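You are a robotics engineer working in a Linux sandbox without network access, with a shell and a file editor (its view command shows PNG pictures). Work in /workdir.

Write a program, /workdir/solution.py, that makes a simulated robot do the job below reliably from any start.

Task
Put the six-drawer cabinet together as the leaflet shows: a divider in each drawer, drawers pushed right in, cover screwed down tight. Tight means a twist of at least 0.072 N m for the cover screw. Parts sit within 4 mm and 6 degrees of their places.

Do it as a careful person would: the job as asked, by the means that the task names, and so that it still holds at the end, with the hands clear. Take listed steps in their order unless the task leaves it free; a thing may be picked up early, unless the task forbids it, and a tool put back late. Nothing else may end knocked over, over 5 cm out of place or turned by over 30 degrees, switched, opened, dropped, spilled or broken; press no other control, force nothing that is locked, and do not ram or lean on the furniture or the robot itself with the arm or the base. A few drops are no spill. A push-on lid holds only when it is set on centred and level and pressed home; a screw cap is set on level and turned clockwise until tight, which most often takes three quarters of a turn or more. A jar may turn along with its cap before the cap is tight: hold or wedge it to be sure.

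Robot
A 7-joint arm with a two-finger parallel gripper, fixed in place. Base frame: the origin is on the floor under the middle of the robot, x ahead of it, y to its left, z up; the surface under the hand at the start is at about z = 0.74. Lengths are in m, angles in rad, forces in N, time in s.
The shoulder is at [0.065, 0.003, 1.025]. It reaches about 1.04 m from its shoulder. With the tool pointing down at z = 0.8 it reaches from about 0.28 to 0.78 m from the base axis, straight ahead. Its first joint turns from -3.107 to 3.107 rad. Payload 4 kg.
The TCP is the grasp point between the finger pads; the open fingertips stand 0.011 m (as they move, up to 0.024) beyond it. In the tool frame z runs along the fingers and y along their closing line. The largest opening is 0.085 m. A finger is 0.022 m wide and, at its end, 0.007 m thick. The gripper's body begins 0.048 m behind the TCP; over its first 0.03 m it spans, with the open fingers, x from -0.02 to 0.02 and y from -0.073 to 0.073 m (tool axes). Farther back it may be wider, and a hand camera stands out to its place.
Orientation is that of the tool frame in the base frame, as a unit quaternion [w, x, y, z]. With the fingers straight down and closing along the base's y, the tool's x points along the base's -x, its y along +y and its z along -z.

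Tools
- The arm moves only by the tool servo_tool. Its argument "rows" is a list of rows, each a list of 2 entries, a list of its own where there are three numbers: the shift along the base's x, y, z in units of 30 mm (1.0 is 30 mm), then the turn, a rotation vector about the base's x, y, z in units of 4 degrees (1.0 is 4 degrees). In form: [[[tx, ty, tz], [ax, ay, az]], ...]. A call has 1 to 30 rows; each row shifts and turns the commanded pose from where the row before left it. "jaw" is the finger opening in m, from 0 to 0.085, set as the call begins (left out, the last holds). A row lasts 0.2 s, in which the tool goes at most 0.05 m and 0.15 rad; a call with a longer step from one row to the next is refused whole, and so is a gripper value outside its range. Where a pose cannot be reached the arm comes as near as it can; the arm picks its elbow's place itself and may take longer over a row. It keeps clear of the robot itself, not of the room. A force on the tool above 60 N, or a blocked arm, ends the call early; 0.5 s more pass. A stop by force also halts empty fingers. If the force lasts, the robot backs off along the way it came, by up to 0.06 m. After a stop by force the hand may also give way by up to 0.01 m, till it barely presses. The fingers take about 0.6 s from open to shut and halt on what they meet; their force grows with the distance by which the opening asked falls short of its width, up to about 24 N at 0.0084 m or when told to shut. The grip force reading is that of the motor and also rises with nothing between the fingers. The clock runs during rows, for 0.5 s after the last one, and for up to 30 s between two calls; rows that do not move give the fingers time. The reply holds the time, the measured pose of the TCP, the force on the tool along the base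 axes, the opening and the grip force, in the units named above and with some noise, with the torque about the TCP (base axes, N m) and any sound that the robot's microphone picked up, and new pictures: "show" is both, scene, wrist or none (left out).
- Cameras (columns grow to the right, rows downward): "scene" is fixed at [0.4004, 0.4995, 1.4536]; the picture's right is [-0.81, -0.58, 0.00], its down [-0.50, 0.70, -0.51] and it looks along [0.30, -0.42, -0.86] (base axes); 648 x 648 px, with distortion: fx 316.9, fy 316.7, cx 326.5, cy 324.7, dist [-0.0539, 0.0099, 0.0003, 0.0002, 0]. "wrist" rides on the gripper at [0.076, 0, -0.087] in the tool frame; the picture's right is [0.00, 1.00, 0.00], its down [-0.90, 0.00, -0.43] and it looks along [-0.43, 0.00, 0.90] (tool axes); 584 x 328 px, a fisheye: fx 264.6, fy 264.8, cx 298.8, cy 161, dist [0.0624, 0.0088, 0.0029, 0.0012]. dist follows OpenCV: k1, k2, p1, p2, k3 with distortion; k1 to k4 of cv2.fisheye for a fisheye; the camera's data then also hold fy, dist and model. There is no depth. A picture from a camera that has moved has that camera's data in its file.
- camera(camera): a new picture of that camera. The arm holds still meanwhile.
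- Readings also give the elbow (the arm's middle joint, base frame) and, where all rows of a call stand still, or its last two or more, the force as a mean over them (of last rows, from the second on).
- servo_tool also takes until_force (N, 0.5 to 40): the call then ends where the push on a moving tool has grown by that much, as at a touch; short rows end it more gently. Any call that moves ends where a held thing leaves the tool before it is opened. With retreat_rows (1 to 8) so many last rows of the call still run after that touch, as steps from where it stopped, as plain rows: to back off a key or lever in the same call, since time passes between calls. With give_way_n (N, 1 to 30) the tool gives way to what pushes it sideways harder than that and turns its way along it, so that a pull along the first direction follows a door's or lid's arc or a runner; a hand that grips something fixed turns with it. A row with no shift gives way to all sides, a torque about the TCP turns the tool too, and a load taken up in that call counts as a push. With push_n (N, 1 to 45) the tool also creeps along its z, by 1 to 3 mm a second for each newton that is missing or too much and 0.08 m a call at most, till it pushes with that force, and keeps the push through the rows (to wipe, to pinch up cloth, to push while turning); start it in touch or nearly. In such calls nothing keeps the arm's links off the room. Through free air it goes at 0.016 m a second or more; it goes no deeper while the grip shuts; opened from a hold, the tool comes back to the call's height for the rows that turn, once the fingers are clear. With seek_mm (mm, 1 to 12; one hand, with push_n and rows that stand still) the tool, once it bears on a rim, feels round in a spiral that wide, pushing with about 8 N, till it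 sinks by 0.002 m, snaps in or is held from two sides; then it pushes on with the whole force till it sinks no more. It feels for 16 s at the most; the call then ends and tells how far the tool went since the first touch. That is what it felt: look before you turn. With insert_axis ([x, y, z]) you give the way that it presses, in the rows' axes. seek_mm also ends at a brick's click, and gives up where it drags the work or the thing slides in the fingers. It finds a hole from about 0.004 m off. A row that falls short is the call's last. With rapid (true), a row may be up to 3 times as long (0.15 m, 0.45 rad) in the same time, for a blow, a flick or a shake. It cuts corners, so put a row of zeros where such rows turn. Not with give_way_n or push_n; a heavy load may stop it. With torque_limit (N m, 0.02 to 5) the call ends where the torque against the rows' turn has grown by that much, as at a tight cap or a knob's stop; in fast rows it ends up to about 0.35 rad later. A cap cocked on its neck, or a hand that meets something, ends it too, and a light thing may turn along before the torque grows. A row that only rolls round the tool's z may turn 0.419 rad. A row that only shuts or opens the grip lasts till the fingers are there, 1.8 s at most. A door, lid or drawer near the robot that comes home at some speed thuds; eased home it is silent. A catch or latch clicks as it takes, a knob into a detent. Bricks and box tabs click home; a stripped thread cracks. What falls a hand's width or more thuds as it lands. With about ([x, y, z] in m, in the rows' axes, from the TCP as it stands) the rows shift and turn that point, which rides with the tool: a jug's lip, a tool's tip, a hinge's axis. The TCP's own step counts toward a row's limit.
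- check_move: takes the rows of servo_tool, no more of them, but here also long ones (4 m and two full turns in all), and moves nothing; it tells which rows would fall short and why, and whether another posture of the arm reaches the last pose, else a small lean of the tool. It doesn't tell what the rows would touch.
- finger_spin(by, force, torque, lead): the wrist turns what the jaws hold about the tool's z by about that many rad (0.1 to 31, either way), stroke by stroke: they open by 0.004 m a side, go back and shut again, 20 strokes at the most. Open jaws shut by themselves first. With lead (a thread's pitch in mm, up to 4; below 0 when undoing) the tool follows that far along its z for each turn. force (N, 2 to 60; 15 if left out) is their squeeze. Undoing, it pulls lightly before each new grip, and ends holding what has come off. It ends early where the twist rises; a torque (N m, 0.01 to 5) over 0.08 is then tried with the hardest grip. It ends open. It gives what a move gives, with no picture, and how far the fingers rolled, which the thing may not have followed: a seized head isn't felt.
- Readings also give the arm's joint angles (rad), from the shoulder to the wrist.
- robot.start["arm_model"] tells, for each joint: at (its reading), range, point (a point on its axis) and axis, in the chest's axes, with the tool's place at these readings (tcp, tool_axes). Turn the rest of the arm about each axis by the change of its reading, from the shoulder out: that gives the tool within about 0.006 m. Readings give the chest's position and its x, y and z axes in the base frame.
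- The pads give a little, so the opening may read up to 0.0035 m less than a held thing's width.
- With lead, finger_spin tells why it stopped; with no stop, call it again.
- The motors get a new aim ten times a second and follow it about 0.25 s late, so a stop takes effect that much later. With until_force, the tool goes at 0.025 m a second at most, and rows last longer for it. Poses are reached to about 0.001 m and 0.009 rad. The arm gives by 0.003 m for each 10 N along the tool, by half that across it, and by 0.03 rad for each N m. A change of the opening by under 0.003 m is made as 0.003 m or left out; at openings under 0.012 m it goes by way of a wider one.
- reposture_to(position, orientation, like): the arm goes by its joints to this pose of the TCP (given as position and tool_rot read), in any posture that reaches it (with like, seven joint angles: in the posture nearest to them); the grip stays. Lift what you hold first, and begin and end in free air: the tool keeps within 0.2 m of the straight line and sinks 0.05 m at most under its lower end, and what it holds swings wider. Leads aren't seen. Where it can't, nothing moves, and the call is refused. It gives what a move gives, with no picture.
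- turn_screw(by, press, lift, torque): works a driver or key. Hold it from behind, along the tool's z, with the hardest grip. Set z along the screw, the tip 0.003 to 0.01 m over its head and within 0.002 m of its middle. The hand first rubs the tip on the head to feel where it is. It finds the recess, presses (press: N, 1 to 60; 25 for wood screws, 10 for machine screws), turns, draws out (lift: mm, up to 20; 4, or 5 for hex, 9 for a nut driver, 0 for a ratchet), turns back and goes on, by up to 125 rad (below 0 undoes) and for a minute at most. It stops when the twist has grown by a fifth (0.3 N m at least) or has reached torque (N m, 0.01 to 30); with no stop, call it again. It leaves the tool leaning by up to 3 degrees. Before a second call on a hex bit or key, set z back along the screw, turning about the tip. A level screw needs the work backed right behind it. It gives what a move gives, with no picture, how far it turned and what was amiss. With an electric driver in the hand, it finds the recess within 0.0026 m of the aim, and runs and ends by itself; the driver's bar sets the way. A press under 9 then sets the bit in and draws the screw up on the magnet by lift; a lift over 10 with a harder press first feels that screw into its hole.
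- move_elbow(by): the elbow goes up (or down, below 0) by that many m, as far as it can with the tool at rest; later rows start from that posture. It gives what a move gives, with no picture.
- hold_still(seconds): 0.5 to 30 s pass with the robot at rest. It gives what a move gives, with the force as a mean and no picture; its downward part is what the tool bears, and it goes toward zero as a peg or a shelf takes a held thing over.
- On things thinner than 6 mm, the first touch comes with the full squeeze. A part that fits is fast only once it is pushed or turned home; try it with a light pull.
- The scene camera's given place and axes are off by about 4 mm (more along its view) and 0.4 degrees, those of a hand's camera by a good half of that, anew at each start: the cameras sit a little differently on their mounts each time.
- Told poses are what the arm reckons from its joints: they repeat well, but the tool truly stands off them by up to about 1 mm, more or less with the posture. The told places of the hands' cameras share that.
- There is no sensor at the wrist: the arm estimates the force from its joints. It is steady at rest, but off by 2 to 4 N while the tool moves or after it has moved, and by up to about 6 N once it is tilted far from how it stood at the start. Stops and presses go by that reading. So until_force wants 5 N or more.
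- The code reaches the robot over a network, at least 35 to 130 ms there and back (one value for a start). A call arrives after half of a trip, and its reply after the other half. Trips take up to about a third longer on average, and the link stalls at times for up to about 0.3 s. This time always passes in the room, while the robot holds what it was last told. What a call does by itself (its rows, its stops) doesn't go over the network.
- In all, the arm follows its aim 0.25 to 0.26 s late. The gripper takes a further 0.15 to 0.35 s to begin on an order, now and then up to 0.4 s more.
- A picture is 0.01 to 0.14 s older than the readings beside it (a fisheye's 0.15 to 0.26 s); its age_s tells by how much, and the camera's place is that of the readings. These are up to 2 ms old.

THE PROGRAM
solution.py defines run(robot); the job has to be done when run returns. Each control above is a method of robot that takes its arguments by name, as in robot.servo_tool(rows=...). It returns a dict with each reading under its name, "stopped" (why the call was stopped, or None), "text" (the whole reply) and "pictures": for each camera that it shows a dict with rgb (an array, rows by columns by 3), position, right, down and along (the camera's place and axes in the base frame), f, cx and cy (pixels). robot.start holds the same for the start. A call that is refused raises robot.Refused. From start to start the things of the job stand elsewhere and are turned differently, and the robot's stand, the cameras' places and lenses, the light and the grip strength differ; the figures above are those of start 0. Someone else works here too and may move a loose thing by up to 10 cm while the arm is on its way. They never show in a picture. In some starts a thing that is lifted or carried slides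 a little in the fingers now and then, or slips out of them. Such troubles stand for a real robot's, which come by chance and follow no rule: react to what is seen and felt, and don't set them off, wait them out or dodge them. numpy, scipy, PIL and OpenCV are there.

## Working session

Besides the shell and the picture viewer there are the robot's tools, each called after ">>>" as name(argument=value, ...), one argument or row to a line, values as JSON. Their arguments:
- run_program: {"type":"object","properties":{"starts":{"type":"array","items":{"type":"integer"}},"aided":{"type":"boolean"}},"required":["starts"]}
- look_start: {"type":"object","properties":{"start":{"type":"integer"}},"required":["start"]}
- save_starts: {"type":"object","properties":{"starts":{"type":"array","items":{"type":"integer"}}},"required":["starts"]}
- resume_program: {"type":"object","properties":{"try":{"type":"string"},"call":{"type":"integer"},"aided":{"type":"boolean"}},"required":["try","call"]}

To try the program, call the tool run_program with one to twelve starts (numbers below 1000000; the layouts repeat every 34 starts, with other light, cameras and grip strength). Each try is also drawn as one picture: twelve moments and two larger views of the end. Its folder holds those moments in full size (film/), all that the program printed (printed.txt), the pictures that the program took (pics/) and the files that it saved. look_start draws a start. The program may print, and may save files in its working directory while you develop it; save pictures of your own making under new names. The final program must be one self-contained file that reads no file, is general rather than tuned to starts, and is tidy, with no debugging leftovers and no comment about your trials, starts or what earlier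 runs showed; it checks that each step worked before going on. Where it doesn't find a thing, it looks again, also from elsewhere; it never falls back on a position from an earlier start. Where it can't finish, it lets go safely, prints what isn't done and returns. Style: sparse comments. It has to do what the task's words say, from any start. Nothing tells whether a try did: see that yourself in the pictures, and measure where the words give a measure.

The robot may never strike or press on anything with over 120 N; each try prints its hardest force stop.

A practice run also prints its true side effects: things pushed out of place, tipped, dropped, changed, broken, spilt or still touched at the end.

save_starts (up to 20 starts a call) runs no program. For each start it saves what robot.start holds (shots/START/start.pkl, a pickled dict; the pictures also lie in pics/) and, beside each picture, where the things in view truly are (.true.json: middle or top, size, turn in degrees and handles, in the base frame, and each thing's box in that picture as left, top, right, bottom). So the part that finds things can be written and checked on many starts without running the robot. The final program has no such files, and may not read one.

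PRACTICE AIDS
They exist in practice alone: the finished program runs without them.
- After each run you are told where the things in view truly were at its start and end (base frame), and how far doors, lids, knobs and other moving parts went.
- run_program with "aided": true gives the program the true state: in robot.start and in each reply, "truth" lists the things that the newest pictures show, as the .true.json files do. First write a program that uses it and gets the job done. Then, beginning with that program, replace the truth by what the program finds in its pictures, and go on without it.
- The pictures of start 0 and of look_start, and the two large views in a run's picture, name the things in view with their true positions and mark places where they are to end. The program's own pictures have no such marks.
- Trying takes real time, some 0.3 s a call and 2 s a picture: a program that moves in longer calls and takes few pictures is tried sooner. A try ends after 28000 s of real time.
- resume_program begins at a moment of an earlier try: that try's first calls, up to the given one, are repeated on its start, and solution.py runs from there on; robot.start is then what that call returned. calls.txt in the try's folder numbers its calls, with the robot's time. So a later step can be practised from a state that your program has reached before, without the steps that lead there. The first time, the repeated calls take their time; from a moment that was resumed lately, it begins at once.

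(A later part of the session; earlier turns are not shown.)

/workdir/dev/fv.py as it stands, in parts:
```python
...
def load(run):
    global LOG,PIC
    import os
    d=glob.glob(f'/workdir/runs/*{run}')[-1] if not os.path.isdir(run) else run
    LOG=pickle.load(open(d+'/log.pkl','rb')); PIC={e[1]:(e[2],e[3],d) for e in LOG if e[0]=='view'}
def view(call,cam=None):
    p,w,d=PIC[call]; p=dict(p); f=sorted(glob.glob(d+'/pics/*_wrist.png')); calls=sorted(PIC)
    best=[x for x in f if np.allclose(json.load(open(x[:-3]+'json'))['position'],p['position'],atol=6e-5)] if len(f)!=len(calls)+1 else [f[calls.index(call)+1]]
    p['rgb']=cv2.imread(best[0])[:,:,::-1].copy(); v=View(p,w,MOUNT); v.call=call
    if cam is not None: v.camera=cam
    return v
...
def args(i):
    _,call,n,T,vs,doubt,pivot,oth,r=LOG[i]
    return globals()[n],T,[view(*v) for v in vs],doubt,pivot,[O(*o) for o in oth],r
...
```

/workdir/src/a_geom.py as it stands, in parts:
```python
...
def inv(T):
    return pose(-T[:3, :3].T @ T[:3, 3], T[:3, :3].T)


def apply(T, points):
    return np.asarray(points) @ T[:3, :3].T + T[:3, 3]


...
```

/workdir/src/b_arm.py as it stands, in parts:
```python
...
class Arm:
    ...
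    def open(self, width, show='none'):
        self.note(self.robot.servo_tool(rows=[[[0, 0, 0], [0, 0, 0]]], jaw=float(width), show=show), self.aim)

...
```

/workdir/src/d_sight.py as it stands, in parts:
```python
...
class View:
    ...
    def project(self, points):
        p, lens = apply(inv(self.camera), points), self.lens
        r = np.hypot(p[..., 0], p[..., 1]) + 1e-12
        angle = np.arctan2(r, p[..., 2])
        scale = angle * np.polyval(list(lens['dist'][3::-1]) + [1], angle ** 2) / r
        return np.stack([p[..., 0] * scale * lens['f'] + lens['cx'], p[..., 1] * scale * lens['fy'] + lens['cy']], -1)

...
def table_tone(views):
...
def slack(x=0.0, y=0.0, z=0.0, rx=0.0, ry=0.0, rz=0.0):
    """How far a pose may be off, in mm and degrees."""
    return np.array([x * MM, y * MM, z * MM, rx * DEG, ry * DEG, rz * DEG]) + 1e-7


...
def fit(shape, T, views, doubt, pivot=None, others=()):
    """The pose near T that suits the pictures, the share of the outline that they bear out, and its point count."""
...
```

```bash
cd /workdir; cat src/f_cell.py src/g_job.py; cat dev/wrap.py build.sh
```

```text
# ---------------------------------------------------------------- looking, taking and putting

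class Mishap(Exception):
    """A step did not go as meant."""


class Slid(Mishap):
    """A plate has shifted in the fingers; seen edge-on, it cannot be told how."""


class Bench:
    """The arm with its camera, and what is known of the things on the table."""

    def __init__(self, robot):
        self.robot, self.arm = robot, Arm(robot)
        self.mount, self.height, self.tone, self.plan = MOUNT, 0.74, None, None
        self.parts, self.frame, self.worked = [], None, None
        self.held, self.hold, self.grip, self.holder = None, None, None, None

    def named(self, name):
        return [part for part in self.parts if part.name == name]

    def near(self, part):
        return [other for other in self.parts if other is not part and np.linalg.norm(other.centre - part.centre) < 0.3]

    def move(self, *goals, **options):
        arrived = self.arm.move(*goals, **options)
        if self.held:
            self.held.move_to(self.arm.tool @ self.hold)
        return arrived

    def go(self, *goals, **options):
        if not self.move(*goals, **options):
            raise Mishap('the arm was stopped: %s' % self.arm.stopped)

    def look(self, *goals, **options):
        self.go(*goals, rest=2, show='wrist', **options)
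        return self.view()

    def view(self):
        return View(self.arm.reply['pictures']['wrist'], self.arm.width, self.mount)

    def route(self, goal):
        return self.arm.route(goal, self.height + 0.22)

    def camera_at(self, at, yaw, pitch):
        R = turn(z=yaw) @ turn(y=pitch * DEG) @ DOWN
        return self.arm.within_reach(pose(at - R[:3, :3] @ MOUNT[:3, 3]) @ R)

    def eye_on(self, point, distance, swing=0, pitch=20):
        """The tool's pose that points the camera at a point; swing turns it from the easiest side."""
        yaw = np.pi + self.arm.kin.polar(point)[1] + swing * DEG
        along = (turn(z=yaw) @ turn(y=(pitch - 8) * DEG) @ DOWN @ MOUNT)[:3, 2]
        return self.camera_at(point - distance * along, yaw, pitch)

    def scan(self, offset=0.0):
        """Pictures of the whole table, from high up."""
        views = []
        for bearing, radius, pitch in [(-35, 0.54, 30), (-10, 0.58, 35), (15, 0.58, 35), (38, 0.6, 37), (60, 0.54, 28), (65, 0.38, 16),
                                       (35, 0.48, 22), (20, 0.36, 15), (0, 0.48, 22), (-25, 0.38, 16)]:
            bearing = (bearing + offset) * DEG
            at = np.r_[self.arm.kin.shoulder[:2] + radius * np.array([np.cos(bearing), np.sin(bearing)]), self.height + 0.4]
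            goal = self.camera_at(at, np.pi + bearing, pitch)
            if not views:
                self.straighten(goal)
            views.append(self.look(goal, jaw=0.085))
        if self.tone is None:
            self.tone = table_tone(views)
        self.plan = Plan(views, self.height, self.tone)

    def straighten(self, goal):
        """Goes to a high pose and brings the elbow up there."""
        if self.arm.tool[2, 3] < self.height + 0.28:
            self.go(*self.route(goal))
        if np.abs(self.arm.joints - self.arm.kin.joints(self.arm.tool))[[0, 2]].max() > 0.5:
            self.arm.reposture(goal)

    def candidates(self, name):
        """Where the plan shows things of a kind that are not known yet, the likeliest first."""
        kind, found = KINDS[name], []
        size, middle = kind.foot[:2, 1] - kind.foot[:2, 0], kind.foot[:2].mean(1)
        for spot in self.plan.oblongs(kind.colours, kind.levels, size, kind.count + 3):
            if any(np.linalg.norm((part.centre - spot[:3, 3])[:2]) < 0.035 for part in self.parts):
                continue
            places = [spot @ half @ shift(*-middle) for half in [np.eye(4)] + [ABOUT] * (kind.shape is RACK)]
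            views = sorted(self.plan.views, key=lambda view: -view.shows(apply(places[0], kind.shape.corners)).sum())[:4]
            T, share, _ = max((fit(kind.shape, T, views, slack(14, 14, 0, rz=8), others=self.parts) for T in places), key=lambda r: r[1])
            if not kind.even and kind.shape is not RACK and facing(kind.shape, T, self.plan.views, self.parts) < 0:
                T = T @ ABOUT
            found.append((share, T))
        return sorted(found, key=lambda item: -item[0])

    def clash(self, T, width, part):
        """How much the hand at this pose would run into known parts or into space not seen to be free."""
        points = apply(T, hand_points(width))
        hits = points[:, 2] < self.height + MM
        for other in self.parts:
            hits |= other.shape.holds(apply(inv(other.pose), points), 0 if other is part else 3 * MM)
        return 3 * hits.any() + 0.2 * hits.sum()

    def strain(self, *tools):
        return max(self.arm.kin.strain(shift(z=rise) @ T) for T in tools for rise in (0, 0.06))

    def choose(self, part, seats=()):
        """The cost, grip and seat that suit best for taking a part to one of the seats, or just for taking it."""
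        options = []
        for grip, seat in itertools.product(part.kind.grips, seats or [part.pose]):
            if grip.fits or not seats:
                start, end = part.pose @ grip.pose, seat @ grip.pose
                strain = self.strain(start, end)
                if strain <= 1:
                    # From over a side wall the camera would not see into the cabinet.
                    blind = bool(seats) and abs(apply(inv(self.frame.pose) @ end, MOUNT[:3, 3])[0]) > 0.1
                    options.append((strain + abs(grip.lean) / 25 + 0.5 * blind + 0.05 * abs(self.arm.kin.joints(start)[6]), grip, seat))
        options.sort(key=lambda option: option[0])
        options = [(cost + self.clash(part.pose @ grip.pose, grip.opening, part), grip, seat) for cost, grip, seat in options[:40]]
        return min(options, key=lambda option: option[0], default=(np.inf, None, None))

    def measure(self, part, view, doubt, least=0.45):
        """Fits a standing part to a picture and moves it, with what it bears, to where it is seen."""
        T, share, count = fit(part.shape, part.pose, [view], doubt, others=self.near(part))
        if share < least or count < 12:
            raise Mishap('the %s is not where it was' % part.name)
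        part.move_to(T)

    def measure_held(self, view, play=1.2 * MM):
        part, pivot = self.held, view.tool @ shift(z=fingertip(self.grip.width) - 0.008)
        if part.kind.plate:
            T, share, _ = fit(part.shape, view.tool @ self.hold, [view], slack(0, 1, 0, 0.3, 0, 0.8), pivot, self.near(part))
        else:
            T, share, _ = fit_held(part.shape, view.tool @ self.hold, view, pivot, self.near(part))
        if share < 0.3:
            raise Mishap('the %s is not in the hand' % part.name)
        along = plate_end(part.shape, T, view) if part.kind.plate else 0
        if abs(along) > play:
            raise Slid('the %s has slid in the fingers' % part.name)
        self.hold = inv(view.tool) @ T @ shift(along)
        part.move_to(view.tool @ self.hold)

    def take(self, part, grip):
        hover = self.arm.within_reach(shift(z=0.055) @ part.pose @ grip.pose)
        view = self.look(*self.route(hover), jaw=grip.opening)
        if part.base:
            self.measure(part.base, view, slack(5, 5, 0.5, rz=3))
            self.measure(part, view, slack(10, 1.2, 0, rz=1.5))
        else:
            self.measure(part, view, slack(5, 5, 0.5, rz=3))
        goal = part.pose @ grip.pose
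        self.go(shift(z=0.03) @ goal)
        self.go(goal, pace=0.005, rest=1, until_force=8)
        self.arm.open(0, 'wrist')
        view = self.view()
        self.held, self.hold, self.grip = part, inv(view.tool) @ part.pose, grip
        self.hold[1, 3] = inv(grip.pose)[1, 3]
        self.holder = part.base and (part.base, inv(part.base.pose) @ part.pose)
        part.rest_on(None)
        self.measure_held(view, 3 * MM)
        self.go(shift(z=0.035) @ self.arm.aim, pace=0.008)

    def reseat(self):
        """Stands a plate that has slid back in its holder, where it settles level."""
        part, (holder, seat) = self.held, self.holder
        self.measure(holder, self.look(*self.route(self.tool_for(holder.pose @ shift(z=0.06) @ seat))), slack(5, 5, 0.5, rz=3))
        self.measure(holder, self.look(self.tool_for(holder.pose @ shift(z=0.032) @ seat)), slack(2, 2, 0.5, rz=1))
        self.move(self.tool_for(holder.pose @ shift(z=-0.002) @ seat), pace=0.003, until_force=10)
        self.release(holder)
        part.move_to(holder.pose @ seat)
        self.go(shift(z=0.055) @ self.arm.aim, pace=0.015)

    def release(self, base):
        self.arm.open(self.grip.opening - 0.003)
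        self.held.rest_on(base)
        self.held = None

    def tool_for(self, place):
        return place @ inv(self.hold)

    def height_over(self, place):
        """How high the held part's highest lower corner stands over a place."""
        return apply(inv(place) @ self.held.pose, self.held.shape.corners[::2])[:, 2].max()

    def insert(self, base, seat, depth):
        """Lowers the held part to a seat (a pose on the base) that it enters from so high up."""
        def over(rise, x=0.0, y=0.0):
            return self.tool_for(base.pose @ shift(x, y, rise) @ seat)

        clear = max(depth + 0.012, self.height + 0.104 - (base.pose @ seat)[2, 3])
        view = self.look(*self.route(over(clear)))
        self.measure_held(view)
        self.measure(base, view, slack(5, 5, 0.5, rz=3))
        for x, y in np.array([(0, 0), (0, 0), (1, 0), (-1, 0), (0, 1), (0, -1), (2, 0), (-2, 0)]) * MM:
            view = self.look(over(depth + 0.005), pace=0.005, until_force=8)
            self.measure_held(view)
            self.measure(base, view, slack(2, 2, 0.5, rz=1.5))
            self.go(over(depth + 0.002, x, y))
            self.move(over(max(depth - 0.006, -0.001), x, y), pace=0.002, until_force=6)
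            self.measure_held(self.look())
            if self.height_over(base.pose @ seat) < depth - 0.0025:
                self.move(over(0.0005), pace=0.004, until_force=7)
                self.measure_held(self.look())
                if self.height_over(base.pose @ seat) < 0.003:
                    return
            self.go(shift(z=max(0, over(depth + 0.005)[2, 3] - self.arm.aim[2, 3])) @ self.arm.aim, pace=0.008)
        raise Mishap('the %s does not go in' % self.held.name)

    def free_places(self, part):
        """Poses where the part could stand on bare table, the nearest first."""
        free = (self.plan.share(['table'], [0.003]) > 0.6) & self.worked
        cells = np.c_[GRID.reshape(-1, 2), np.zeros(free.size)]
        for other in self.parts:
            local = apply(inv(other.pose), cells)[:, :2]
            margin = 0.012 if other is part else 0.004
            under = ((local > other.shape.low[:2] - margin) & (local < other.shape.high[:2] + margin)).all(1).reshape(free.shape)
            free = free | under & self.worked if other is part else free & ~under
        xy = np.stack(np.meshgrid(*[np.arange(-36, 37) * CELL] * 2, indexing='ij'), -1)
        places = []
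        for swing in np.arange(-6, 7) * 15 * DEG:
            yaw = yaw_of(part.pose) + swing
            local = xy @ turn(z=yaw)[:2, :2]
            foot = ((local > part.shape.low[:2] - 0.012) & (local < part.shape.high[:2] + 0.012)).all(2)
            fits = cv2.filter2D(np.float32(~free), -1, np.float32(foot)) < 0.5
            places += [(np.linalg.norm(at - part.pose[:2, 3]) + 0.05 * abs(swing), at, yaw) for at in GRID[::2, ::2][fits[::2, ::2]]]
        return (flat(*at, self.height, yaw) for _, at, yaw in sorted(places, key=lambda place: place[0]))

    def set_down(self, place):
        self.measure_held(self.look(*self.route(self.tool_for(shift(z=0.05) @ place))))
        self.go(self.tool_for(shift(z=0.01) @ place), pace=0.005, until_force=8)
        self.move(self.tool_for(shift(z=-0.0005) @ place), pace=0.002, until_force=6)
        part = self.held
        self.release(None)
        part.move_to(place)
        self.measure(part, self.look(self.arm.within_reach(shift(z=0.055) @ self.arm.aim), pace=0.015), slack(4, 4, 0.5, rz=3))

    def fetch(self, part, suits):
        """Moves a part to a free place that suits."""
        self.scan()
        _, grip, _ = self.choose(part)
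        if grip is None:
            raise Mishap('the %s is out of reach' % part.name)
        for place in self.free_places(part):
            if self.strain(place @ grip.pose) < 0.7 and suits(place) and not self.clash(place @ grip.pose, grip.opening, part):
                self.take(part, grip)
                return self.set_down(place)
        raise Mishap('there is no room for the %s' % part.name)


# ---------------------------------------------------------------- the job

class Job(Bench):
    def find(self, name):
        kind = KINDS[name]
        for share, T in self.candidates(name)[:kind.count - len(self.named(name))]:
            if share > 0.3:
                self.parts.append(Part(name, T))

    def survey(self):
        self.scan()
        for name in ('frame', 'cover', 'blue drawer', 'yellow drawer', 'rack', 'shelf', 'stand'):
            self.find(name)
        self.frame = self.named('frame')[0]
        close = [self.look(*self.route(self.eye_on(self.frame.centre, 0.27, swing, pitch))) for swing, pitch in ((-110, 10), (-40, 25), (40, 25), (110, 10))]
        self.mount, self.height = calibrate(self.plan.views + close, self.parts, self.mount, self.height)
        if facing(FRAME, self.frame.pose, close) < 0:
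            self.frame.pose = self.frame.pose @ ABOUT
        self.plan = Plan(self.plan.views, self.height, self.tone)
        corners = np.concatenate([apply(part.pose, part.shape.corners)[:, :2] for part in self.parts])
        hull = cv2.convexHull(np.int32((corners - GRID[0, 0]) / CELL)[:, ::-1])
        self.worked = ndimage.binary_dilation(cv2.fillConvexPoly(np.zeros(GRID.shape[:2], np.uint8), hull, 1), iterations=6)
        stand, rack = self.named('stand')[0], self.named('rack')[0]
        self.parts.append(Part('back panel', stand.pose @ shift(z=0.005), stand))
        self.parts += [Part('divider', rack.pose @ shift(0, y * MM, 0.005), rack) for y in SLOTS]

    def roomy(self, place, spare):
        """Whether the arm reaches all over the frame at this place."""
        points = apply(place, np.array([(-94, 0, 160), (94, 0, 160), (-57, -54, 145), (57, -54, 145), (-22, 52, 175), (22, 52, 175)]) * MM)
        return all(self.arm.kin.spare(tool_pose(p, 0)) > spare and self.arm.kin.polar(p)[0] > 0.24 + spare for p in points)

    def install(self, name, base, seat, depth, push=0):
        def seats():
            return [base.pose @ seat] + [base.pose @ seat @ ABOUT] * KINDS[name].even

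        loose = [part for part in self.named(name) if not part.fitted]
        cost, grip, place, part = min(((*self.choose(part, seats()), part) for part in loose),
                                      key=lambda option: (option[0], self.arm.kin.polar(option[3].centre)[0]))
        if cost > 3:
            self.fetch(part, lambda place: min(self.strain(place @ grip.pose) for grip in part.kind.grips if grip.fits and not grip.lean) < 0.1)
            cost, grip, place = self.choose(part, seats())
        seat = inv(base.pose) @ place
        for attempt in range(5):
            try:
                self.take(part, grip)
                self.insert(base, seat, depth)
                break
            except Slid:
                self.reseat()
        if push:
            self.move(self.tool_for(base.pose @ shift(y=push, z=0.0005) @ seat), pace=0.002, rest=1, until_force=6)
        self.release(base)
        part.fitted = True
        view = self.look(shift(z=0.05) @ self.arm.aim, pace=0.015)
        self.measure(base, view, slack(2, 2, 0.5, rz=1.5))
        part.pose = base.pose @ shift(y=push) @ seat
        self.measure(part, view, slack(2, 3, 1, rz=1.5), 0.3)
        return part

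    def row(self, name, floor):
        drawers = [self.install(name, self.frame, shift(x, -0.0045, floor), 0.034, 0.0042) for x in BAYS]
        for drawer in drawers:
            self.install('divider', drawer, shift(z=0.0033), 0.0287)

    def assemble(self):
        self.survey()
        if not self.roomy(self.frame.pose, 0.012):
            self.fetch(self.frame, lambda place: self.roomy(place, 0.025))
        self.install('back panel', self.frame, shift(0, 0.0515, 0.0156), 0.0724)
        self.row('blue drawer', 0.0156)
        self.install('shelf', self.frame, shift(0, -0.0025, 0.0498), 0.0382)
        self.row('yellow drawer', 0.0533)
        self.install('cover', self.frame, shift(z=0.088), 0.004)


def run(robot):
    Job(robot).assemble()


# ---- dev logging
import pickle, traceback, time
LOG = []; LINES = []; CALL = [0]; TRUTH = [None]; NOW = [0]
def say(*a): LINES.append('%4d %5.0f ' % (CALL[0], NOW[0]) + ' '.join(str(x) for x in a))
def six(D): return '(%.1f %.1f %.1f | %.1f %.1f %.1f)' % (*(D[:3, 3] * 1e3), *(rotvec(D) / DEG))
SHN = {id(v): k for k, v in list(globals().items()) if isinstance(v, Shape)}
class Spy:
    def __init__(s, r): s.r = r; s.start = r.start; s.Refused = r.Refused
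    def __getattr__(s, n):
        f = getattr(s.r, n)
        def g(**k):
            try: rep = f(**k)
            except s.Refused as e: say('REFUSED', n, str(e)[:200]); raise
            CALL[0] += 1; NOW[0] = rep.get('time', NOW[0])
            if rep.get('truth'): TRUTH[0] = rep['truth']; LOG.append(('truth', CALL[0], rep['truth']))
            for p in (rep.get('pictures') or {}).values(): p['call'] = CALL[0]
            extra = [l for l in rep.get('text', '').split('\n') if not l.startswith(('time', 'position', 'tool_rot', 'force:', 'torque:', 'width', 'grasp_force', 'joint angles', 'elbow', 'chest', 'truth', 'pictures', 'picture', 'mean force', 'joints allow')) and l.strip()]
            if rep.get('stopped') or extra: say('  !', n, rep.get('stopped'), '|'.join(extra)[:330])
            LOG.append(('call', CALL[0], n, k, {a: b for a, b in rep.items() if a not in ('pictures', 'truth', 'text')}))
            return rep
        return g
_View = View.__init__
def _vi(s, picture, *a, **k):
    _View(s, picture, *a, **k); s.call = picture.get('call', 0)
    LOG.append(('view', s.call, {a: b for a, b in picture.items() if a != 'rgb'}, s.width))
View.__init__ = _vi
_fit = fit; QUIET = [0]
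def fit(shape, T, views, doubt, pivot=None, others=(), **k):
    r = _fit(shape, T, views, doubt, pivot, others, **k); P = T if pivot is None else pivot
    if not QUIET[0]:
        say('   fit', len(LOG), SHN.get(id(shape)), six(inv(P) @ r[0] @ inv(T) @ P), '%.2f/%d' % r[1:3])
        LOG.append(('fit', CALL[0], SHN.get(id(shape)), T, [(v.call, v.camera) for v in views], doubt, pivot, [(SHN.get(id(o.shape)), o.pose) for o in others], r))
    return r
def quiet(f):
    def g(*a, **k):
        QUIET[0] += 1
        try: return f(*a, **k)
        finally: QUIET[0] -= 1
    return g
_fh = quiet(fit_held)
def fit_held(shape, T, view, pivot, others):
    r = _fh(shape, T, view, pivot, others); P = pivot
    say('   HELD', len(LOG), SHN.get(id(shape)), six(inv(P) @ r[0] @ inv(T) @ P), '%.2f/%d' % r[1:3])
    LOG.append(('fit', CALL[0], SHN.get(id(shape)), T, [(view.call, view.camera)], None, pivot, [(SHN.get(id(o.shape)), o.pose) for o in others], r))
    return r
_pe = plate_end
def plate_end(*a):
    r = _pe(*a); say('   end %.1f' % (r * 1e3)); return r
_cal = quiet(calibrate)
def calibrate(*a):
    r = _cal(*a); say('calibrate', six(inv(MOUNT) @ r[0]), round(r[1], 4)); return r
_facing = facing
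def facing(shape, *a):
    r = _facing(shape, *a)
    if not QUIET[0]: say('   facing', SHN.get(id(shape)), round(r, 2))
    return r
_cand = quiet(Bench.candidates)
def _c(s, name, *a):
    r = _cand(s, name, *a); say('cand', name, ' '.join('%.2f(%.0f,%.0f,%.0f)' % (q[0], q[1][0, 3] * 1e3, q[1][1, 3] * 1e3, yaw_of(q[1]) / DEG) for q in r)); return r
Bench.candidates = _c
_move = Arm.move
def _m(s, *g, **k):
    r = _move(s, *g, **k)
    if g and VERBOSE: say('   mv', 'err', six(inv(pose(g[-1][:3, 3])) @ s.tool @ inv(pose(axes=g[-1][:3, :3]))), 'z%.1f' % (s.tool[2, 3] * 1e3 - 740), 'F', s.force.round(1).tolist(), 'w%.1f' % (s.width * 1e3), 'q%.1f %.1f' % (s.joints[2], s.joints[6]))
    return r
Arm.move = _m
def trace(cls, n):
    f = getattr(cls, n)
    def g(s, *a, **k):
        say(n, *[x.name if isinstance(x, Part) else x if isinstance(x, str) else 'lean%d w%.0f' % (x.lean, x.width * 1e3) if isinstance(x, Grip) else '' for x in a])
        try: r = f(s, *a, **k)
        except Mishap as e: say('  MISHAP in', n, e); raise
        if n == 'install' and isinstance(r, Part): say('  => ', r.name, six(inv(r.base.pose) @ r.pose))
        return r
    setattr(cls, n, g)
for n in ('scan', 'take', 'insert', 'release', 'install', 'fetch', 'reseat', 'relocate', 'recover', 'set_down', 'screw_in', 'tighten', 'shift_frame', 'mend'):
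    if hasattr(Job, n): trace(Job, n)
_run = run
def run(robot):
    t = time.process_time()
    try: (MAIN if 'MAIN' in globals() else _run)(Spy(robot))
    except Exception: say(traceback.format_exc()[-900:]); print(LINES[-1][-200:])
    say('cpu', round(time.process_time() - t))
    open('log.txt', 'w').write('\n'.join(LINES) + '\n'); pickle.dump(LOG, open('log.pkl', 'wb'))
#!/bin/bash
# build.sh final | dev [extra.py]
cd /workdir
if [ "$1" = final ]; then cat src/*.py > solution.py; else (cat src/*.py; echo "VERBOSE = ${V:-0}"; cat dev/wrap.py $2) > solution.py; fi
python -c "import ast;ast.parse(open('solution.py').read())" && wc -l solution.py
```

```bash
cd /workdir; cat dev/q2.py dev/fv.py dev/lib.py; cat runs/008_start2/log.txt | cut -c1-170 | tail -60; ls runs
```

```text
exec(open('/workdir/dev/fv.py').read())
load('008_start2'); sh,T,vs,d,pv,o,r=args(63); H=inv(vs[0].tool)@T; ims=[]
for i in (63,70,78,90,99,111,120,132,141,153):
    sh,T,vs,d,pv,o,r=args(i); v=vs[0]; r=fit(sh,v.tool@H,[v],slack(0,1,0,.3,0,.8),pv,o); print(i,round(r[1],2),round(plate_end(sh,r[0],v)*1e3,1),end='; ')
load('007_start2'); sh,T,vs,d,pv,o,r=args(263); H=inv(vs[0].tool)@r[0]
for i in (263,268,273,282,288):
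    sh,T,vs,d,pv,o,r=args(i); v=vs[0]; r=fit(sh,v.tool@H,[v],slack(0,1,0,.3,0,.8),pv,o); print(i,round(r[1],2),round(plate_end(sh,r[0],v)*1e3,1),end='; ')
for g in PANEL_GRIPS: print(g.lean,(apply(g.pose,MOUNT[:3,3])*1e3).round(),end='')
# fv.py run scale cols box(x0,y0,x1,y1|auto|full) idx...   overlay logged fits (cN = plain picture of call N)
exec(open('/workdir/dev/lib.py').read())
def load(run):
    global LOG,PIC
    import os
    d=glob.glob(f'/workdir/runs/*{run}')[-1] if not os.path.isdir(run) else run
    LOG=pickle.load(open(d+'/log.pkl','rb')); PIC={e[1]:(e[2],e[3],d) for e in LOG if e[0]=='view'}
def view(call,cam=None):
    p,w,d=PIC[call]; p=dict(p); f=sorted(glob.glob(d+'/pics/*_wrist.png')); calls=sorted(PIC)
    best=[x for x in f if np.allclose(json.load(open(x[:-3]+'json'))['position'],p['position'],atol=6e-5)] if len(f)!=len(calls)+1 else [f[calls.index(call)+1]]
    p['rgb']=cv2.imread(best[0])[:,:,::-1].copy(); v=View(p,w,MOUNT); v.call=call
    if cam is not None: v.camera=cam
    return v
class O:
    def __init__(s,n,T): s.shape=globals()[n]; s.pose=T
def args(i):
    _,call,n,T,vs,doubt,pivot,oth,r=LOG[i]
    return globals()[n],T,[view(*v) for v in vs],doubt,pivot,[O(*o) for o in oth],r
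def draw(v,items,box,sc,text='',others=()):
    x0,y0,x1,y1=box; im=v.image[y0:y1,x0:x1,::-1]; im=(im/np.percentile(im,99))**0.7
    im=cv2.resize(np.clip(im*255,0,255).astype(np.uint8),None,fx=sc,fy=sc,interpolation=cv2.INTER_CUBIC)
    for sh,T in items:
        e=Edges(v,sh,T,others,2); e.match(0.7); m=e.weights*np.exp(-np.linalg.norm(e.found-e.pixels,axis=1)**2)
        for u,k in zip(e.pixels,m): cv2.circle(im,tuple(np.round(((u-[x0,y0]+0.5)*sc-0.5)*16).astype(int)),14,(0,255,0) if k>.4 else (0,0,255),-1,cv2.LINE_AA,4)
    cv2.putText(im,text,(5,18),0,0.6,(0,0,255),2); return im
def sheet(ims,cols,out='/workdir/v/a.png'):
    while len(ims)%cols: ims.append(np.zeros_like(ims[0]))
    cv2.imwrite(out,np.vstack([np.hstack(ims[i:i+cols]) for i in range(0,len(ims),cols)]))
if __name__=='__main__' and sys.argv[0].endswith('fv.py'):
    load(sys.argv[1]); sc=float(sys.argv[2]); box=(0,0,584,328) if sys.argv[4]=='full' else tuple(map(int,sys.argv[4].split(','))); ims=[]
    for a in sys.argv[5:]:
        if a[0]=='c': ims.append(draw(view(int(a[1:])),[],box,sc,a))
        else:
            A=[args(int(i)) for i in a.split('+')]; ims.append(draw(A[0][2][0],[(q[0],q[6][0]) for q in A],box,sc,a,A[0][5] if len(A)==1 else ()))
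    sheet(ims,int(sys.argv[3]))
import sys,pickle,glob,json,time
for f in sorted(glob.glob('/workdir/src/*.py')): exec(compile(open(f).read(),f,'exec'))
np.set_printoptions(precision=3,suppress=True,linewidth=170)
def truth(s):
    T={}
    for c in ('scene','wrist'):
        for t in json.load(open(f'/workdir/shots/{s%34}/pics/000_{c}.true.json'))['things']: T[(t['name'],tuple(t['centre']))]=t
    out=[]
    for t in T.values():
        n=t['name']; P=flat(t['centre'][0],t['centre'][1],.74,t['yaw']*DEG)
        k={'cabinet frame':'frame','cabinet back panel':'panel','cabinet shelf':'shelf','cabinet cover':'cover','blue plastic drawer':'blue','yellow plastic drawer':'yellow','white divider':'divider'}.get(n,n)
        if k in('blue','yellow'): P=P@shift(y=.0065)
        if k in('panel','divider'): P=P@shift(z=.005)
        out.append((k,P))
    return out
SH=dict(frame=FRAME,panel=PANEL,shelf=SHELF,cover=COVER,blue=DRAWER,yellow=DRAWER,divider=DIVIDER)
  42   103    fit 155 PANEL held (-0.0 -0.0 0.0 | -0.0 -0.0 -0.0) 0.77/57
  42   103    fit 156 None held (-0.2 0.0 -0.0 | 0.0 0.1 0.0) 0.02/3
  43   104    mv err (0.2 0.1 -1.4 | -0.1 0.4 -0.1) z162.8 F [-0.5, 0.1, -0.9] w4.0 q-0.3 0.4
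  44   105    mv err (-0.1 0.4 -1.7 | -0.0 0.2 -0.1) z162.5 F [0.2, 0.5, -0.8] w4.0 q-0.3 0.4
  44   105    fit 162 PANEL held (-0.0 0.0 0.0 | 0.0 -0.0 0.0) 0.79/60
  44   105    fit 163 None held (-0.1 0.0 -0.0 | 0.0 -0.0 -0.0) 0.01/6
  44   105    fit 164 PANEL held (-0.0 0.0 0.0 | 0.0 -0.0 0.0) 0.79/60
  44   105    fit 165 None held (-0.1 0.0 -0.1 | 0.0 1.4 -0.0) 0.10/6
  44   105    fit 166 FRAME held (0.3 0.1 0.1 | -0.0 -0.0 0.0) 0.76/569
  45   106    mv err (-0.3 -0.2 -1.4 | -0.1 0.3 -0.1) z159.9 F [0.1, 1.0, -0.7] w4.0 q-0.3 0.4
  46   107    mv err (0.4 -0.3 2.1 | 0.1 -0.2 -0.0) z156.4 F [-1.9, 0.4, 3.1] w4.0 q-0.3 0.4
  47   108    fit 174 PANEL held (-0.0 -0.0 0.0 | -0.0 0.0 -0.1) 0.73/61
  47   108    fit 175 None held (-0.2 0.0 -0.0 | 0.0 0.3 0.0) 0.24/6
  47   108    fit 176 PANEL held (-0.0 -0.0 0.0 | -0.0 0.0 -0.1) 0.73/61
  47   108    fit 177 None held (-0.2 0.0 -0.1 | 0.0 0.5 0.0) 0.25/6
  48   109    mv err (-0.2 0.3 -0.8 | -0.1 0.3 -0.1) z163.5 F [0.3, 0.8, -0.5] w4.0 q-0.3 0.4
  49   111    mv err (-0.4 -0.2 -1.1 | 0.1 -0.1 -0.1) z163.2 F [0.1, 1.2, -1.0] w4.0 q-0.3 0.4
  49   111    fit 183 PANEL held (-0.0 0.0 0.0 | 0.0 -0.0 0.0) 0.79/58
  49   111    fit 184 None held (0.2 0.0 0.0 | 0.0 0.1 -0.0) 0.07/6
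  49   111    fit 185 PANEL held (-0.0 0.0 0.0 | 0.0 -0.0 0.0) 0.79/58
  49   111    fit 186 None held (0.8 0.0 0.1 | 0.0 0.7 -0.0) 0.13/6
  49   111    fit 187 FRAME held (-0.1 0.0 0.0 | -0.0 0.0 -0.0) 0.78/574
  50   112    mv err (0.1 0.3 -1.2 | -0.3 0.3 -0.1) z160.1 F [0.4, 1.5, -1.6] w4.0 q-0.3 0.4
  51   113    mv err (0.3 -0.3 2.0 | -0.1 -0.2 -0.1) z156.3 F [-2.2, 0.1, 2.3] w4.0 q-0.3 0.4
  52   114    fit 195 PANEL held (-0.0 0.0 0.0 | 0.0 -0.0 -0.0) 0.78/60
  52   114    fit 196 None held (-0.1 0.0 -0.0 | 0.0 -0.1 0.0) 0.12/6
  52   114    fit 197 PANEL held (-0.0 0.0 0.0 | 0.0 -0.0 -0.0) 0.78/60
  52   114    fit 198 None held (-0.5 0.0 -0.1 | 0.0 0.4 0.0) 0.17/6
  53   116   ! servo_tool stopped in row 9: the force on the tool changed by as much as was asked; the commanded pose now lies on the row's line, as far along as the tool
  53   116    mv err (-0.8 -0.8 42.9 | -0.2 -0.0 -0.0) z130.3 F [-0.2, 0.7, -0.4] w4.0 q-0.3 0.4
  54   117    fit 204 PANEL held (-0.0 -0.3 0.0 | -0.1 0.0 0.6) 0.44/68
  54   117    fit 205 None held (-0.0 -0.0 0.0 | 0.0 -0.0 -0.0) 0.00/3
  54   117    fit 206 PANEL held (-0.0 -0.3 0.0 | -0.1 0.0 0.6) 0.44/68
  54   117    fit 207 None held (-0.0 -0.0 0.0 | 0.0 -0.0 -0.0) 0.00/3
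  54   117   MISHAP in insert the back panel is not in the hand
  54   117   MISHAP in install the back panel is not in the hand
  54   117 ~~~~~~~~~~~~~~~~~~~~~~~~~~~~~~^^^^^^^^^^^^
  File "solution.py", line 962, in run
    Job(robot).assemble()
    ~~~~~~~~~~~~~~~~~~~^^
  File "solution.py", line 954, in assemble
    self.install('back panel', self.frame, shift(0, 0.0515, 0.0156), 0.0724)
    ~~~~~~~~~~~~^^^^^^^^^^^^^^^^^^^^^^^^^^^^^^^^^^^^^^^^^^^^^^^^^^^^^^^^^^^^
  File "solution.py", line 1027, in g
    try: r = f(s, *a, **k)
             ~^^^^^^^^^^^^
  File "solution.py", line 934, in install
    self.insert(base, seat, depth)
    ~~~~~~~~~~~^^^^^^^^^^^^^^^^^^^
  File "solution.py", line 1027, in g
    try: r = f(s, *a, **k)
             ~^^^^^^^^^^^^
  File "solution.py", line 844, in insert
    self.measure_held(self.look())
    ~~~~~~~~~~~~~~~~~^^^^^^^^^^^^^
  File "solution.py", line 793, in measure_held
    raise Mishap('the %s is not in the hand' % part.name)
<run_path>.Mishap: the back panel is not in the hand

  54   117 cpu 12
002_start1
004_start0
005_start0
006_start0
006_start1
006_start2
006_start3
006_start4
006_start5
007_start2
008_start2
```

View /workdir/start0/pics/000_scene.png

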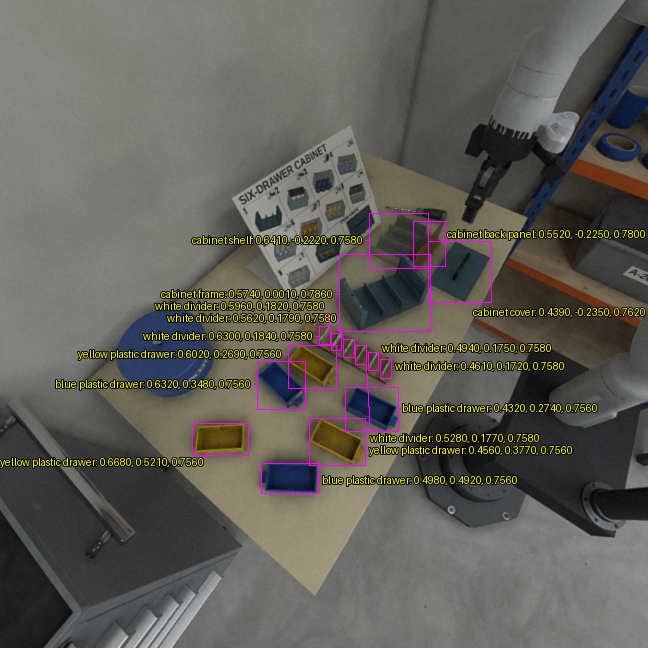

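```bash
cd /workdir; head -60 runs/008_start2/log.txt | cut -c1-150 | tail -38; python dev/fv.py 008_start2 2.4 3 200,0,400,328 63 70 78
```

```text
  16    54    mv err (0.2 -0.1 -0.2 | 0.3 0.1 0.2) z196.8 F [-0.5, 0.3, -1.1] w85.2 q-0.8 1.6
  16    54 calibrate (-0.6 0.5 1.3 | -0.1 -0.1 0.3) 0.7395
  16    54    facing FRAME 0.46
  16    54 install back panel frame  
  16    54 take back panel lean0 w4
  18    68    mv err (-0.3 -0.0 -0.5 | 0.1 -0.1 0.0) z131.1 F [0.6, 1.2, -1.6] w18.8 q0.2 -1.0
  18    68    fit 51 STAND held (-0.4 0.8 0.0 | 0.0 0.0 0.5) 0.57/215
  18    68    fit 52 PANEL held (-0.0 -0.3 -0.0 | 0.0 -0.0 -0.4) 0.77/145
  18    68    fit 53 None held (-0.5 0.0 0.0 | -0.0 -0.0 -0.0) 0.99/9
  19    69    mv err (0.4 0.1 0.3 | 0.1 -0.1 -0.1) z107.0 F [-0.1, 1.9, -1.1] w18.8 q0.1 -1.0
  20    71    mv err (0.3 0.2 -0.8 | 0.1 -0.1 -0.1) z75.9 F [1.3, 0.4, -3.0] w18.8 q0.1 -1.0
  22    75    mv err (0.6 0.2 0.0 | 0.1 -0.1 -0.1) z111.5 F [0.0, 0.0, -1.9] w4.0 q0.1 -1.0
  22    75    fit 63 PANEL held (-0.0 0.2 0.0 | 0.1 -0.0 0.4) 0.64/50
  22    75    fit 64 None held (-0.6 -0.0 -0.0 | 0.0 -0.1 -0.0) 0.73/6
  22    75    fit 65 PANEL held (-0.0 0.2 0.0 | 0.1 -0.0 0.4) 0.64/50
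  22    75    fit 66 None held (-0.7 -0.0 -0.1 | 0.0 -0.2 -0.0) 0.73/6
  22    75 insert frame  
  23    81    mv err (-0.0 0.2 -0.1 | -0.0 0.0 0.1) z175.1 F [-0.8, -0.9, -3.2] w4.0 q-0.3 0.4
  23    81    fit 70 PANEL held (-0.0 -0.2 0.0 | -0.1 -0.0 -0.5) 0.75/59
  23    81    fit 71 None held (0.0 0.0 0.0 | 0.0 -0.0 0.0) 0.01/6
  23    81    fit 72 PANEL held (-0.0 -0.2 0.0 | -0.1 -0.0 -0.5) 0.75/59
  23    81    fit 73 None held (-0.4 0.0 -0.0 | 0.0 -1.3 0.0) 0.02/6
  23    81    fit 74 FRAME held (1.0 0.0 0.5 | -0.0 -0.0 0.6) 0.77/570
  24    83    mv err (0.3 -0.0 -0.2 | 0.0 0.1 -0.0) z164.5 F [0.0, -0.6, -1.2] w4.0 q-0.3 0.4
  24    83    fit 78 PANEL held (-0.0 0.0 0.0 | 0.0 -0.0 -0.0) 0.71/48
  24    83    fit 79 None held (0.0 0.0 0.0 | 0.0 0.0 0.0) 0.01/6
  24    83    fit 80 PANEL held (-0.0 0.0 0.0 | 0.0 -0.0 -0.0) 0.71/48
  24    83    fit 81 None held (-0.3 0.0 -0.0 | 0.0 -0.8 0.0) 0.04/6
  24    83    fit 82 FRAME held (-0.7 -0.1 -0.1 | -0.0 0.0 -0.6) 0.76/585
  25    84    mv err (-0.1 0.0 0.2 | 0.0 0.0 0.1) z161.8 F [0.1, 0.5, -1.2] w4.0 q-0.3 0.4
  26    85    mv err (0.9 -0.3 2.1 | 0.1 -0.4 0.1) z156.7 F [-2.0, -1.2, 2.5] w4.0 q-0.3 0.4
  27    86    fit 90 PANEL held (-0.0 0.0 0.0 | 0.0 -0.0 -0.0) 0.75/45
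  27    86    fit 91 None held (0.0 0.0 0.0 | 0.0 -0.0 0.0) 0.00/3
  27    86    fit 92 PANEL held (-0.0 0.0 0.0 | 0.0 -0.0 -0.0) 0.75/45
  27    86    fit 93 None held (0.4 0.0 0.1 | 0.0 -0.3 0.0) 0.01/3
  28    87    mv err (0.3 -0.2 -1.0 | -0.0 0.2 0.1) z163.6 F [0.1, 0.2, -2.4] w4.0 q-0.3 0.4
  29    88    mv err (0.6 -0.3 -1.1 | 0.0 0.0 0.1) z163.5 F [0.1, 0.1, -2.5] w4.0 q-0.3 0.4
  29    88    fit 99 PANEL held (-0.0 -0.0 0.0 | -0.0 -0.0 0.0) 0.71/48
```

View /workdir/v/a.png

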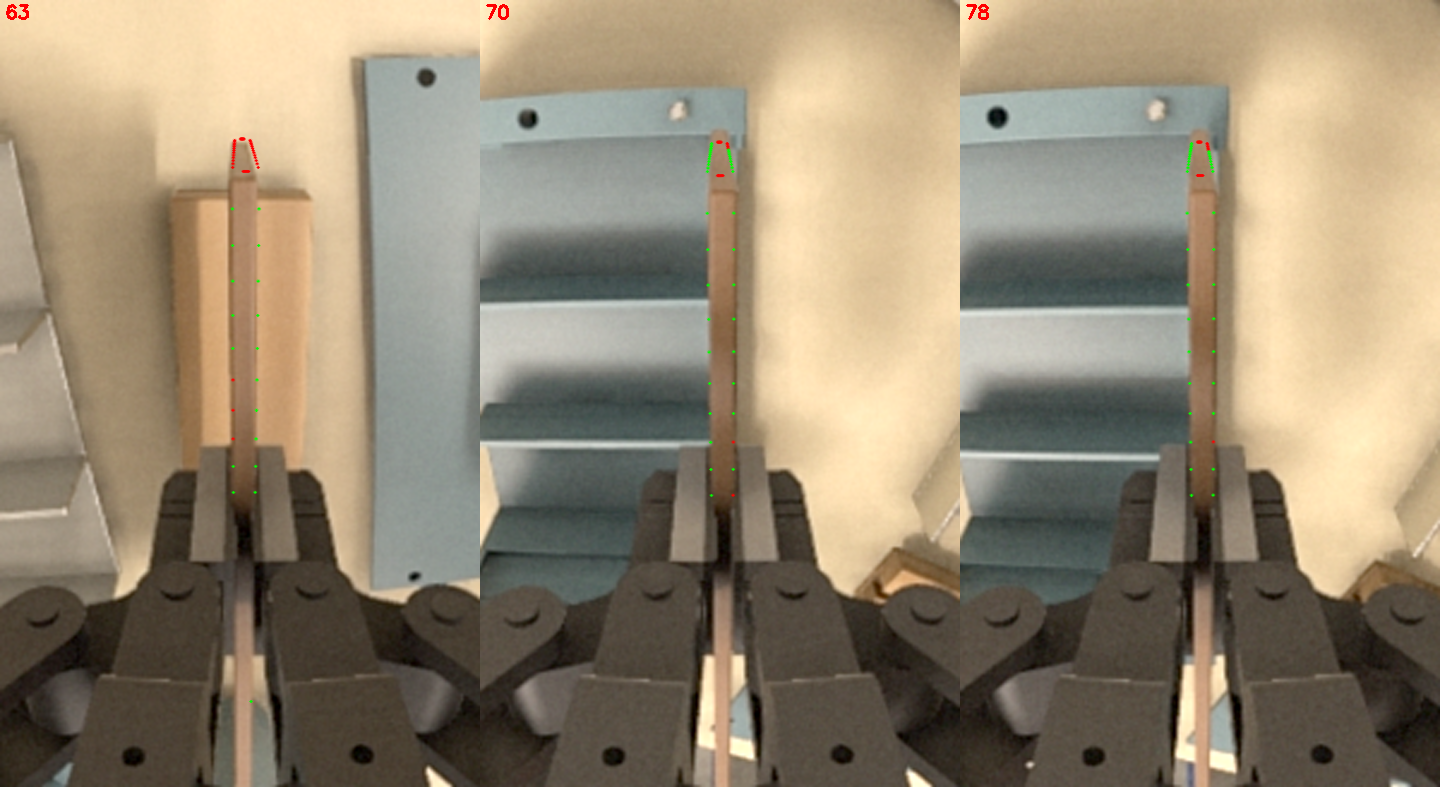

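```bash
cd /workdir; cat > dev/q2.py <<'E'
exec(open('/workdir/dev/fv.py').read())
def prof(shape,T,view,tone):
    side, offsets = np.sign(apply(inv(T), view.camera[:3, 3])[0]), np.arange(-9, 10) * 1e-3
    points = [[(side * (shape.high[0] + x), y * shape.high[1], 0) for y in (-0.3, 0, 0.3)] for x in offsets]
    p = cv2.remap(view.image, np.float32(view.project(apply(T, points))), None, cv2.INTER_CUBIC).mean(1)
    r,g,b=np.log(p+3).T
    return np.c_[r-g,b-g,g]-tone
for run,i0,idx in (('008_start2',63,(63,70,78,90)),('007_start2',263,(263,268,273,282))):
    load(run); tone=table_tone([view(c) for c in sorted(PIC)[:10]])
    sh,T,vs,d,pv,o,r=args(i0); H=inv(vs[0].tool)@r[0]
    for i in idx:
        sh,T,vs,d,pv,o,r=args(i); v=vs[0]; r=fit(sh,v.tool@H,[v],slack(0,1,0,.3,0,.8),pv,o); P=prof(sh,r[0],v,tone)
        print(i); 
        for k in range(3): print('  ',' '.join('%4d'%x for x in P[:,k]*100))
E
python dev/q2.py; python dev/fv.py 007_start2 2.4 4 225,40,375,260 263 268 273 282
```

```text
63
     11    8    9    9    8    9    7    9    4    0    0    0    0    0    0    0    0    0    0
     -5   -5   -4   -3   -6   -5   -5   -7   -5    2    0    0    1    1    0    0    0    1    1
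    -63  -56  -59  -56  -55  -51  -50  -54  -35    0    0    4    4    4    6    7    7    8    9
70
     11   12   10   11   10   10   10   11   11    8    7   -4  -23  -29  -28  -30  -28  -29  -29
     -3   -1   -2   -1    0   -1   -3   -2   -1   -1    4   13   23   27   28   25   27   26   25
    -77  -80  -78  -78  -74  -72  -71  -68  -68  -68  -67  -63  -48  -47  -48  -46  -45  -45  -44
78
     12   11   14   12   11   11   11   11   10    8    8   -1  -22  -28  -28  -28  -28  -28  -28
     -4   -3   -1   -1   -6   -3   -3   -3   -1    0    2   11   24   27   26   26   28   27   26
    -85  -86  -89  -84  -83  -81  -78  -77  -73  -76  -77  -77  -63  -62  -61  -58  -58  -61  -58
90
     13   12   12   12    9   11   12   12   10   10    9    0  -17  -26  -28  -28  -27  -26  -27
     -4   -5   -3    0   -4   -4   -2   -2   -2   -2    1   10   21   26   25   26   26   27   26
    -72  -73  -74  -70  -67  -65  -65  -62  -62  -66  -67  -69  -71  -67  -57  -54  -51  -51  -50
263
     -3   -3   -2   -3   -3   -2   -2   -3   -2    9   40   33   33   36   35   27   26   32   28
      8    8    9    9    8    9   10    9   11   -7  -85  -68  -65  -73  -61  -52  -53  -53  -55
      4    3    4    5    6    6    6    8    3  -92 -193 -178 -177 -185 -178 -158 -156 -162 -157
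268
     -5   -7   -6   -8   -9  -13  -16  -19  -23  -28  -32  -30  -31  -31  -27  -30  -30  -26  -26
     14   17   18   18   22   23   25   25   27   24   26   27   25   22   28   22   22   24   24
    -93 -104 -120 -129 -139 -151 -152 -157 -117  -90  -93  -93  -91  -98 -115 -119 -109  -80  -61
273
    -27  -27  -28  -27  -27  -29  -29  -30  -31  -31  -32  -30  -32  -33  -29  -20  -17  -18  -17
     25   24   24   25   25   23   25   26   25   26   27   26   27   25   22   18   12   13   14
    -91  -89  -90  -91  -87  -93  -95  -98  -98 -103 -105 -103 -102 -101 -101  -75  -75  -75  -77
282
    -29  -30  -30  -32  -31  -31  -32  -31  -31  -32  -31  -32  -32  -30  -30  -20  -18  -17  -18
     26   25   25   26   25   23   25   24   25   25   26   25   25   27   23   17   13   13   12
    -93  -93  -93  -95  -93  -93  -92  -89  -93  -91  -92  -91  -87  -85  -85  -66  -64  -63  -63
```

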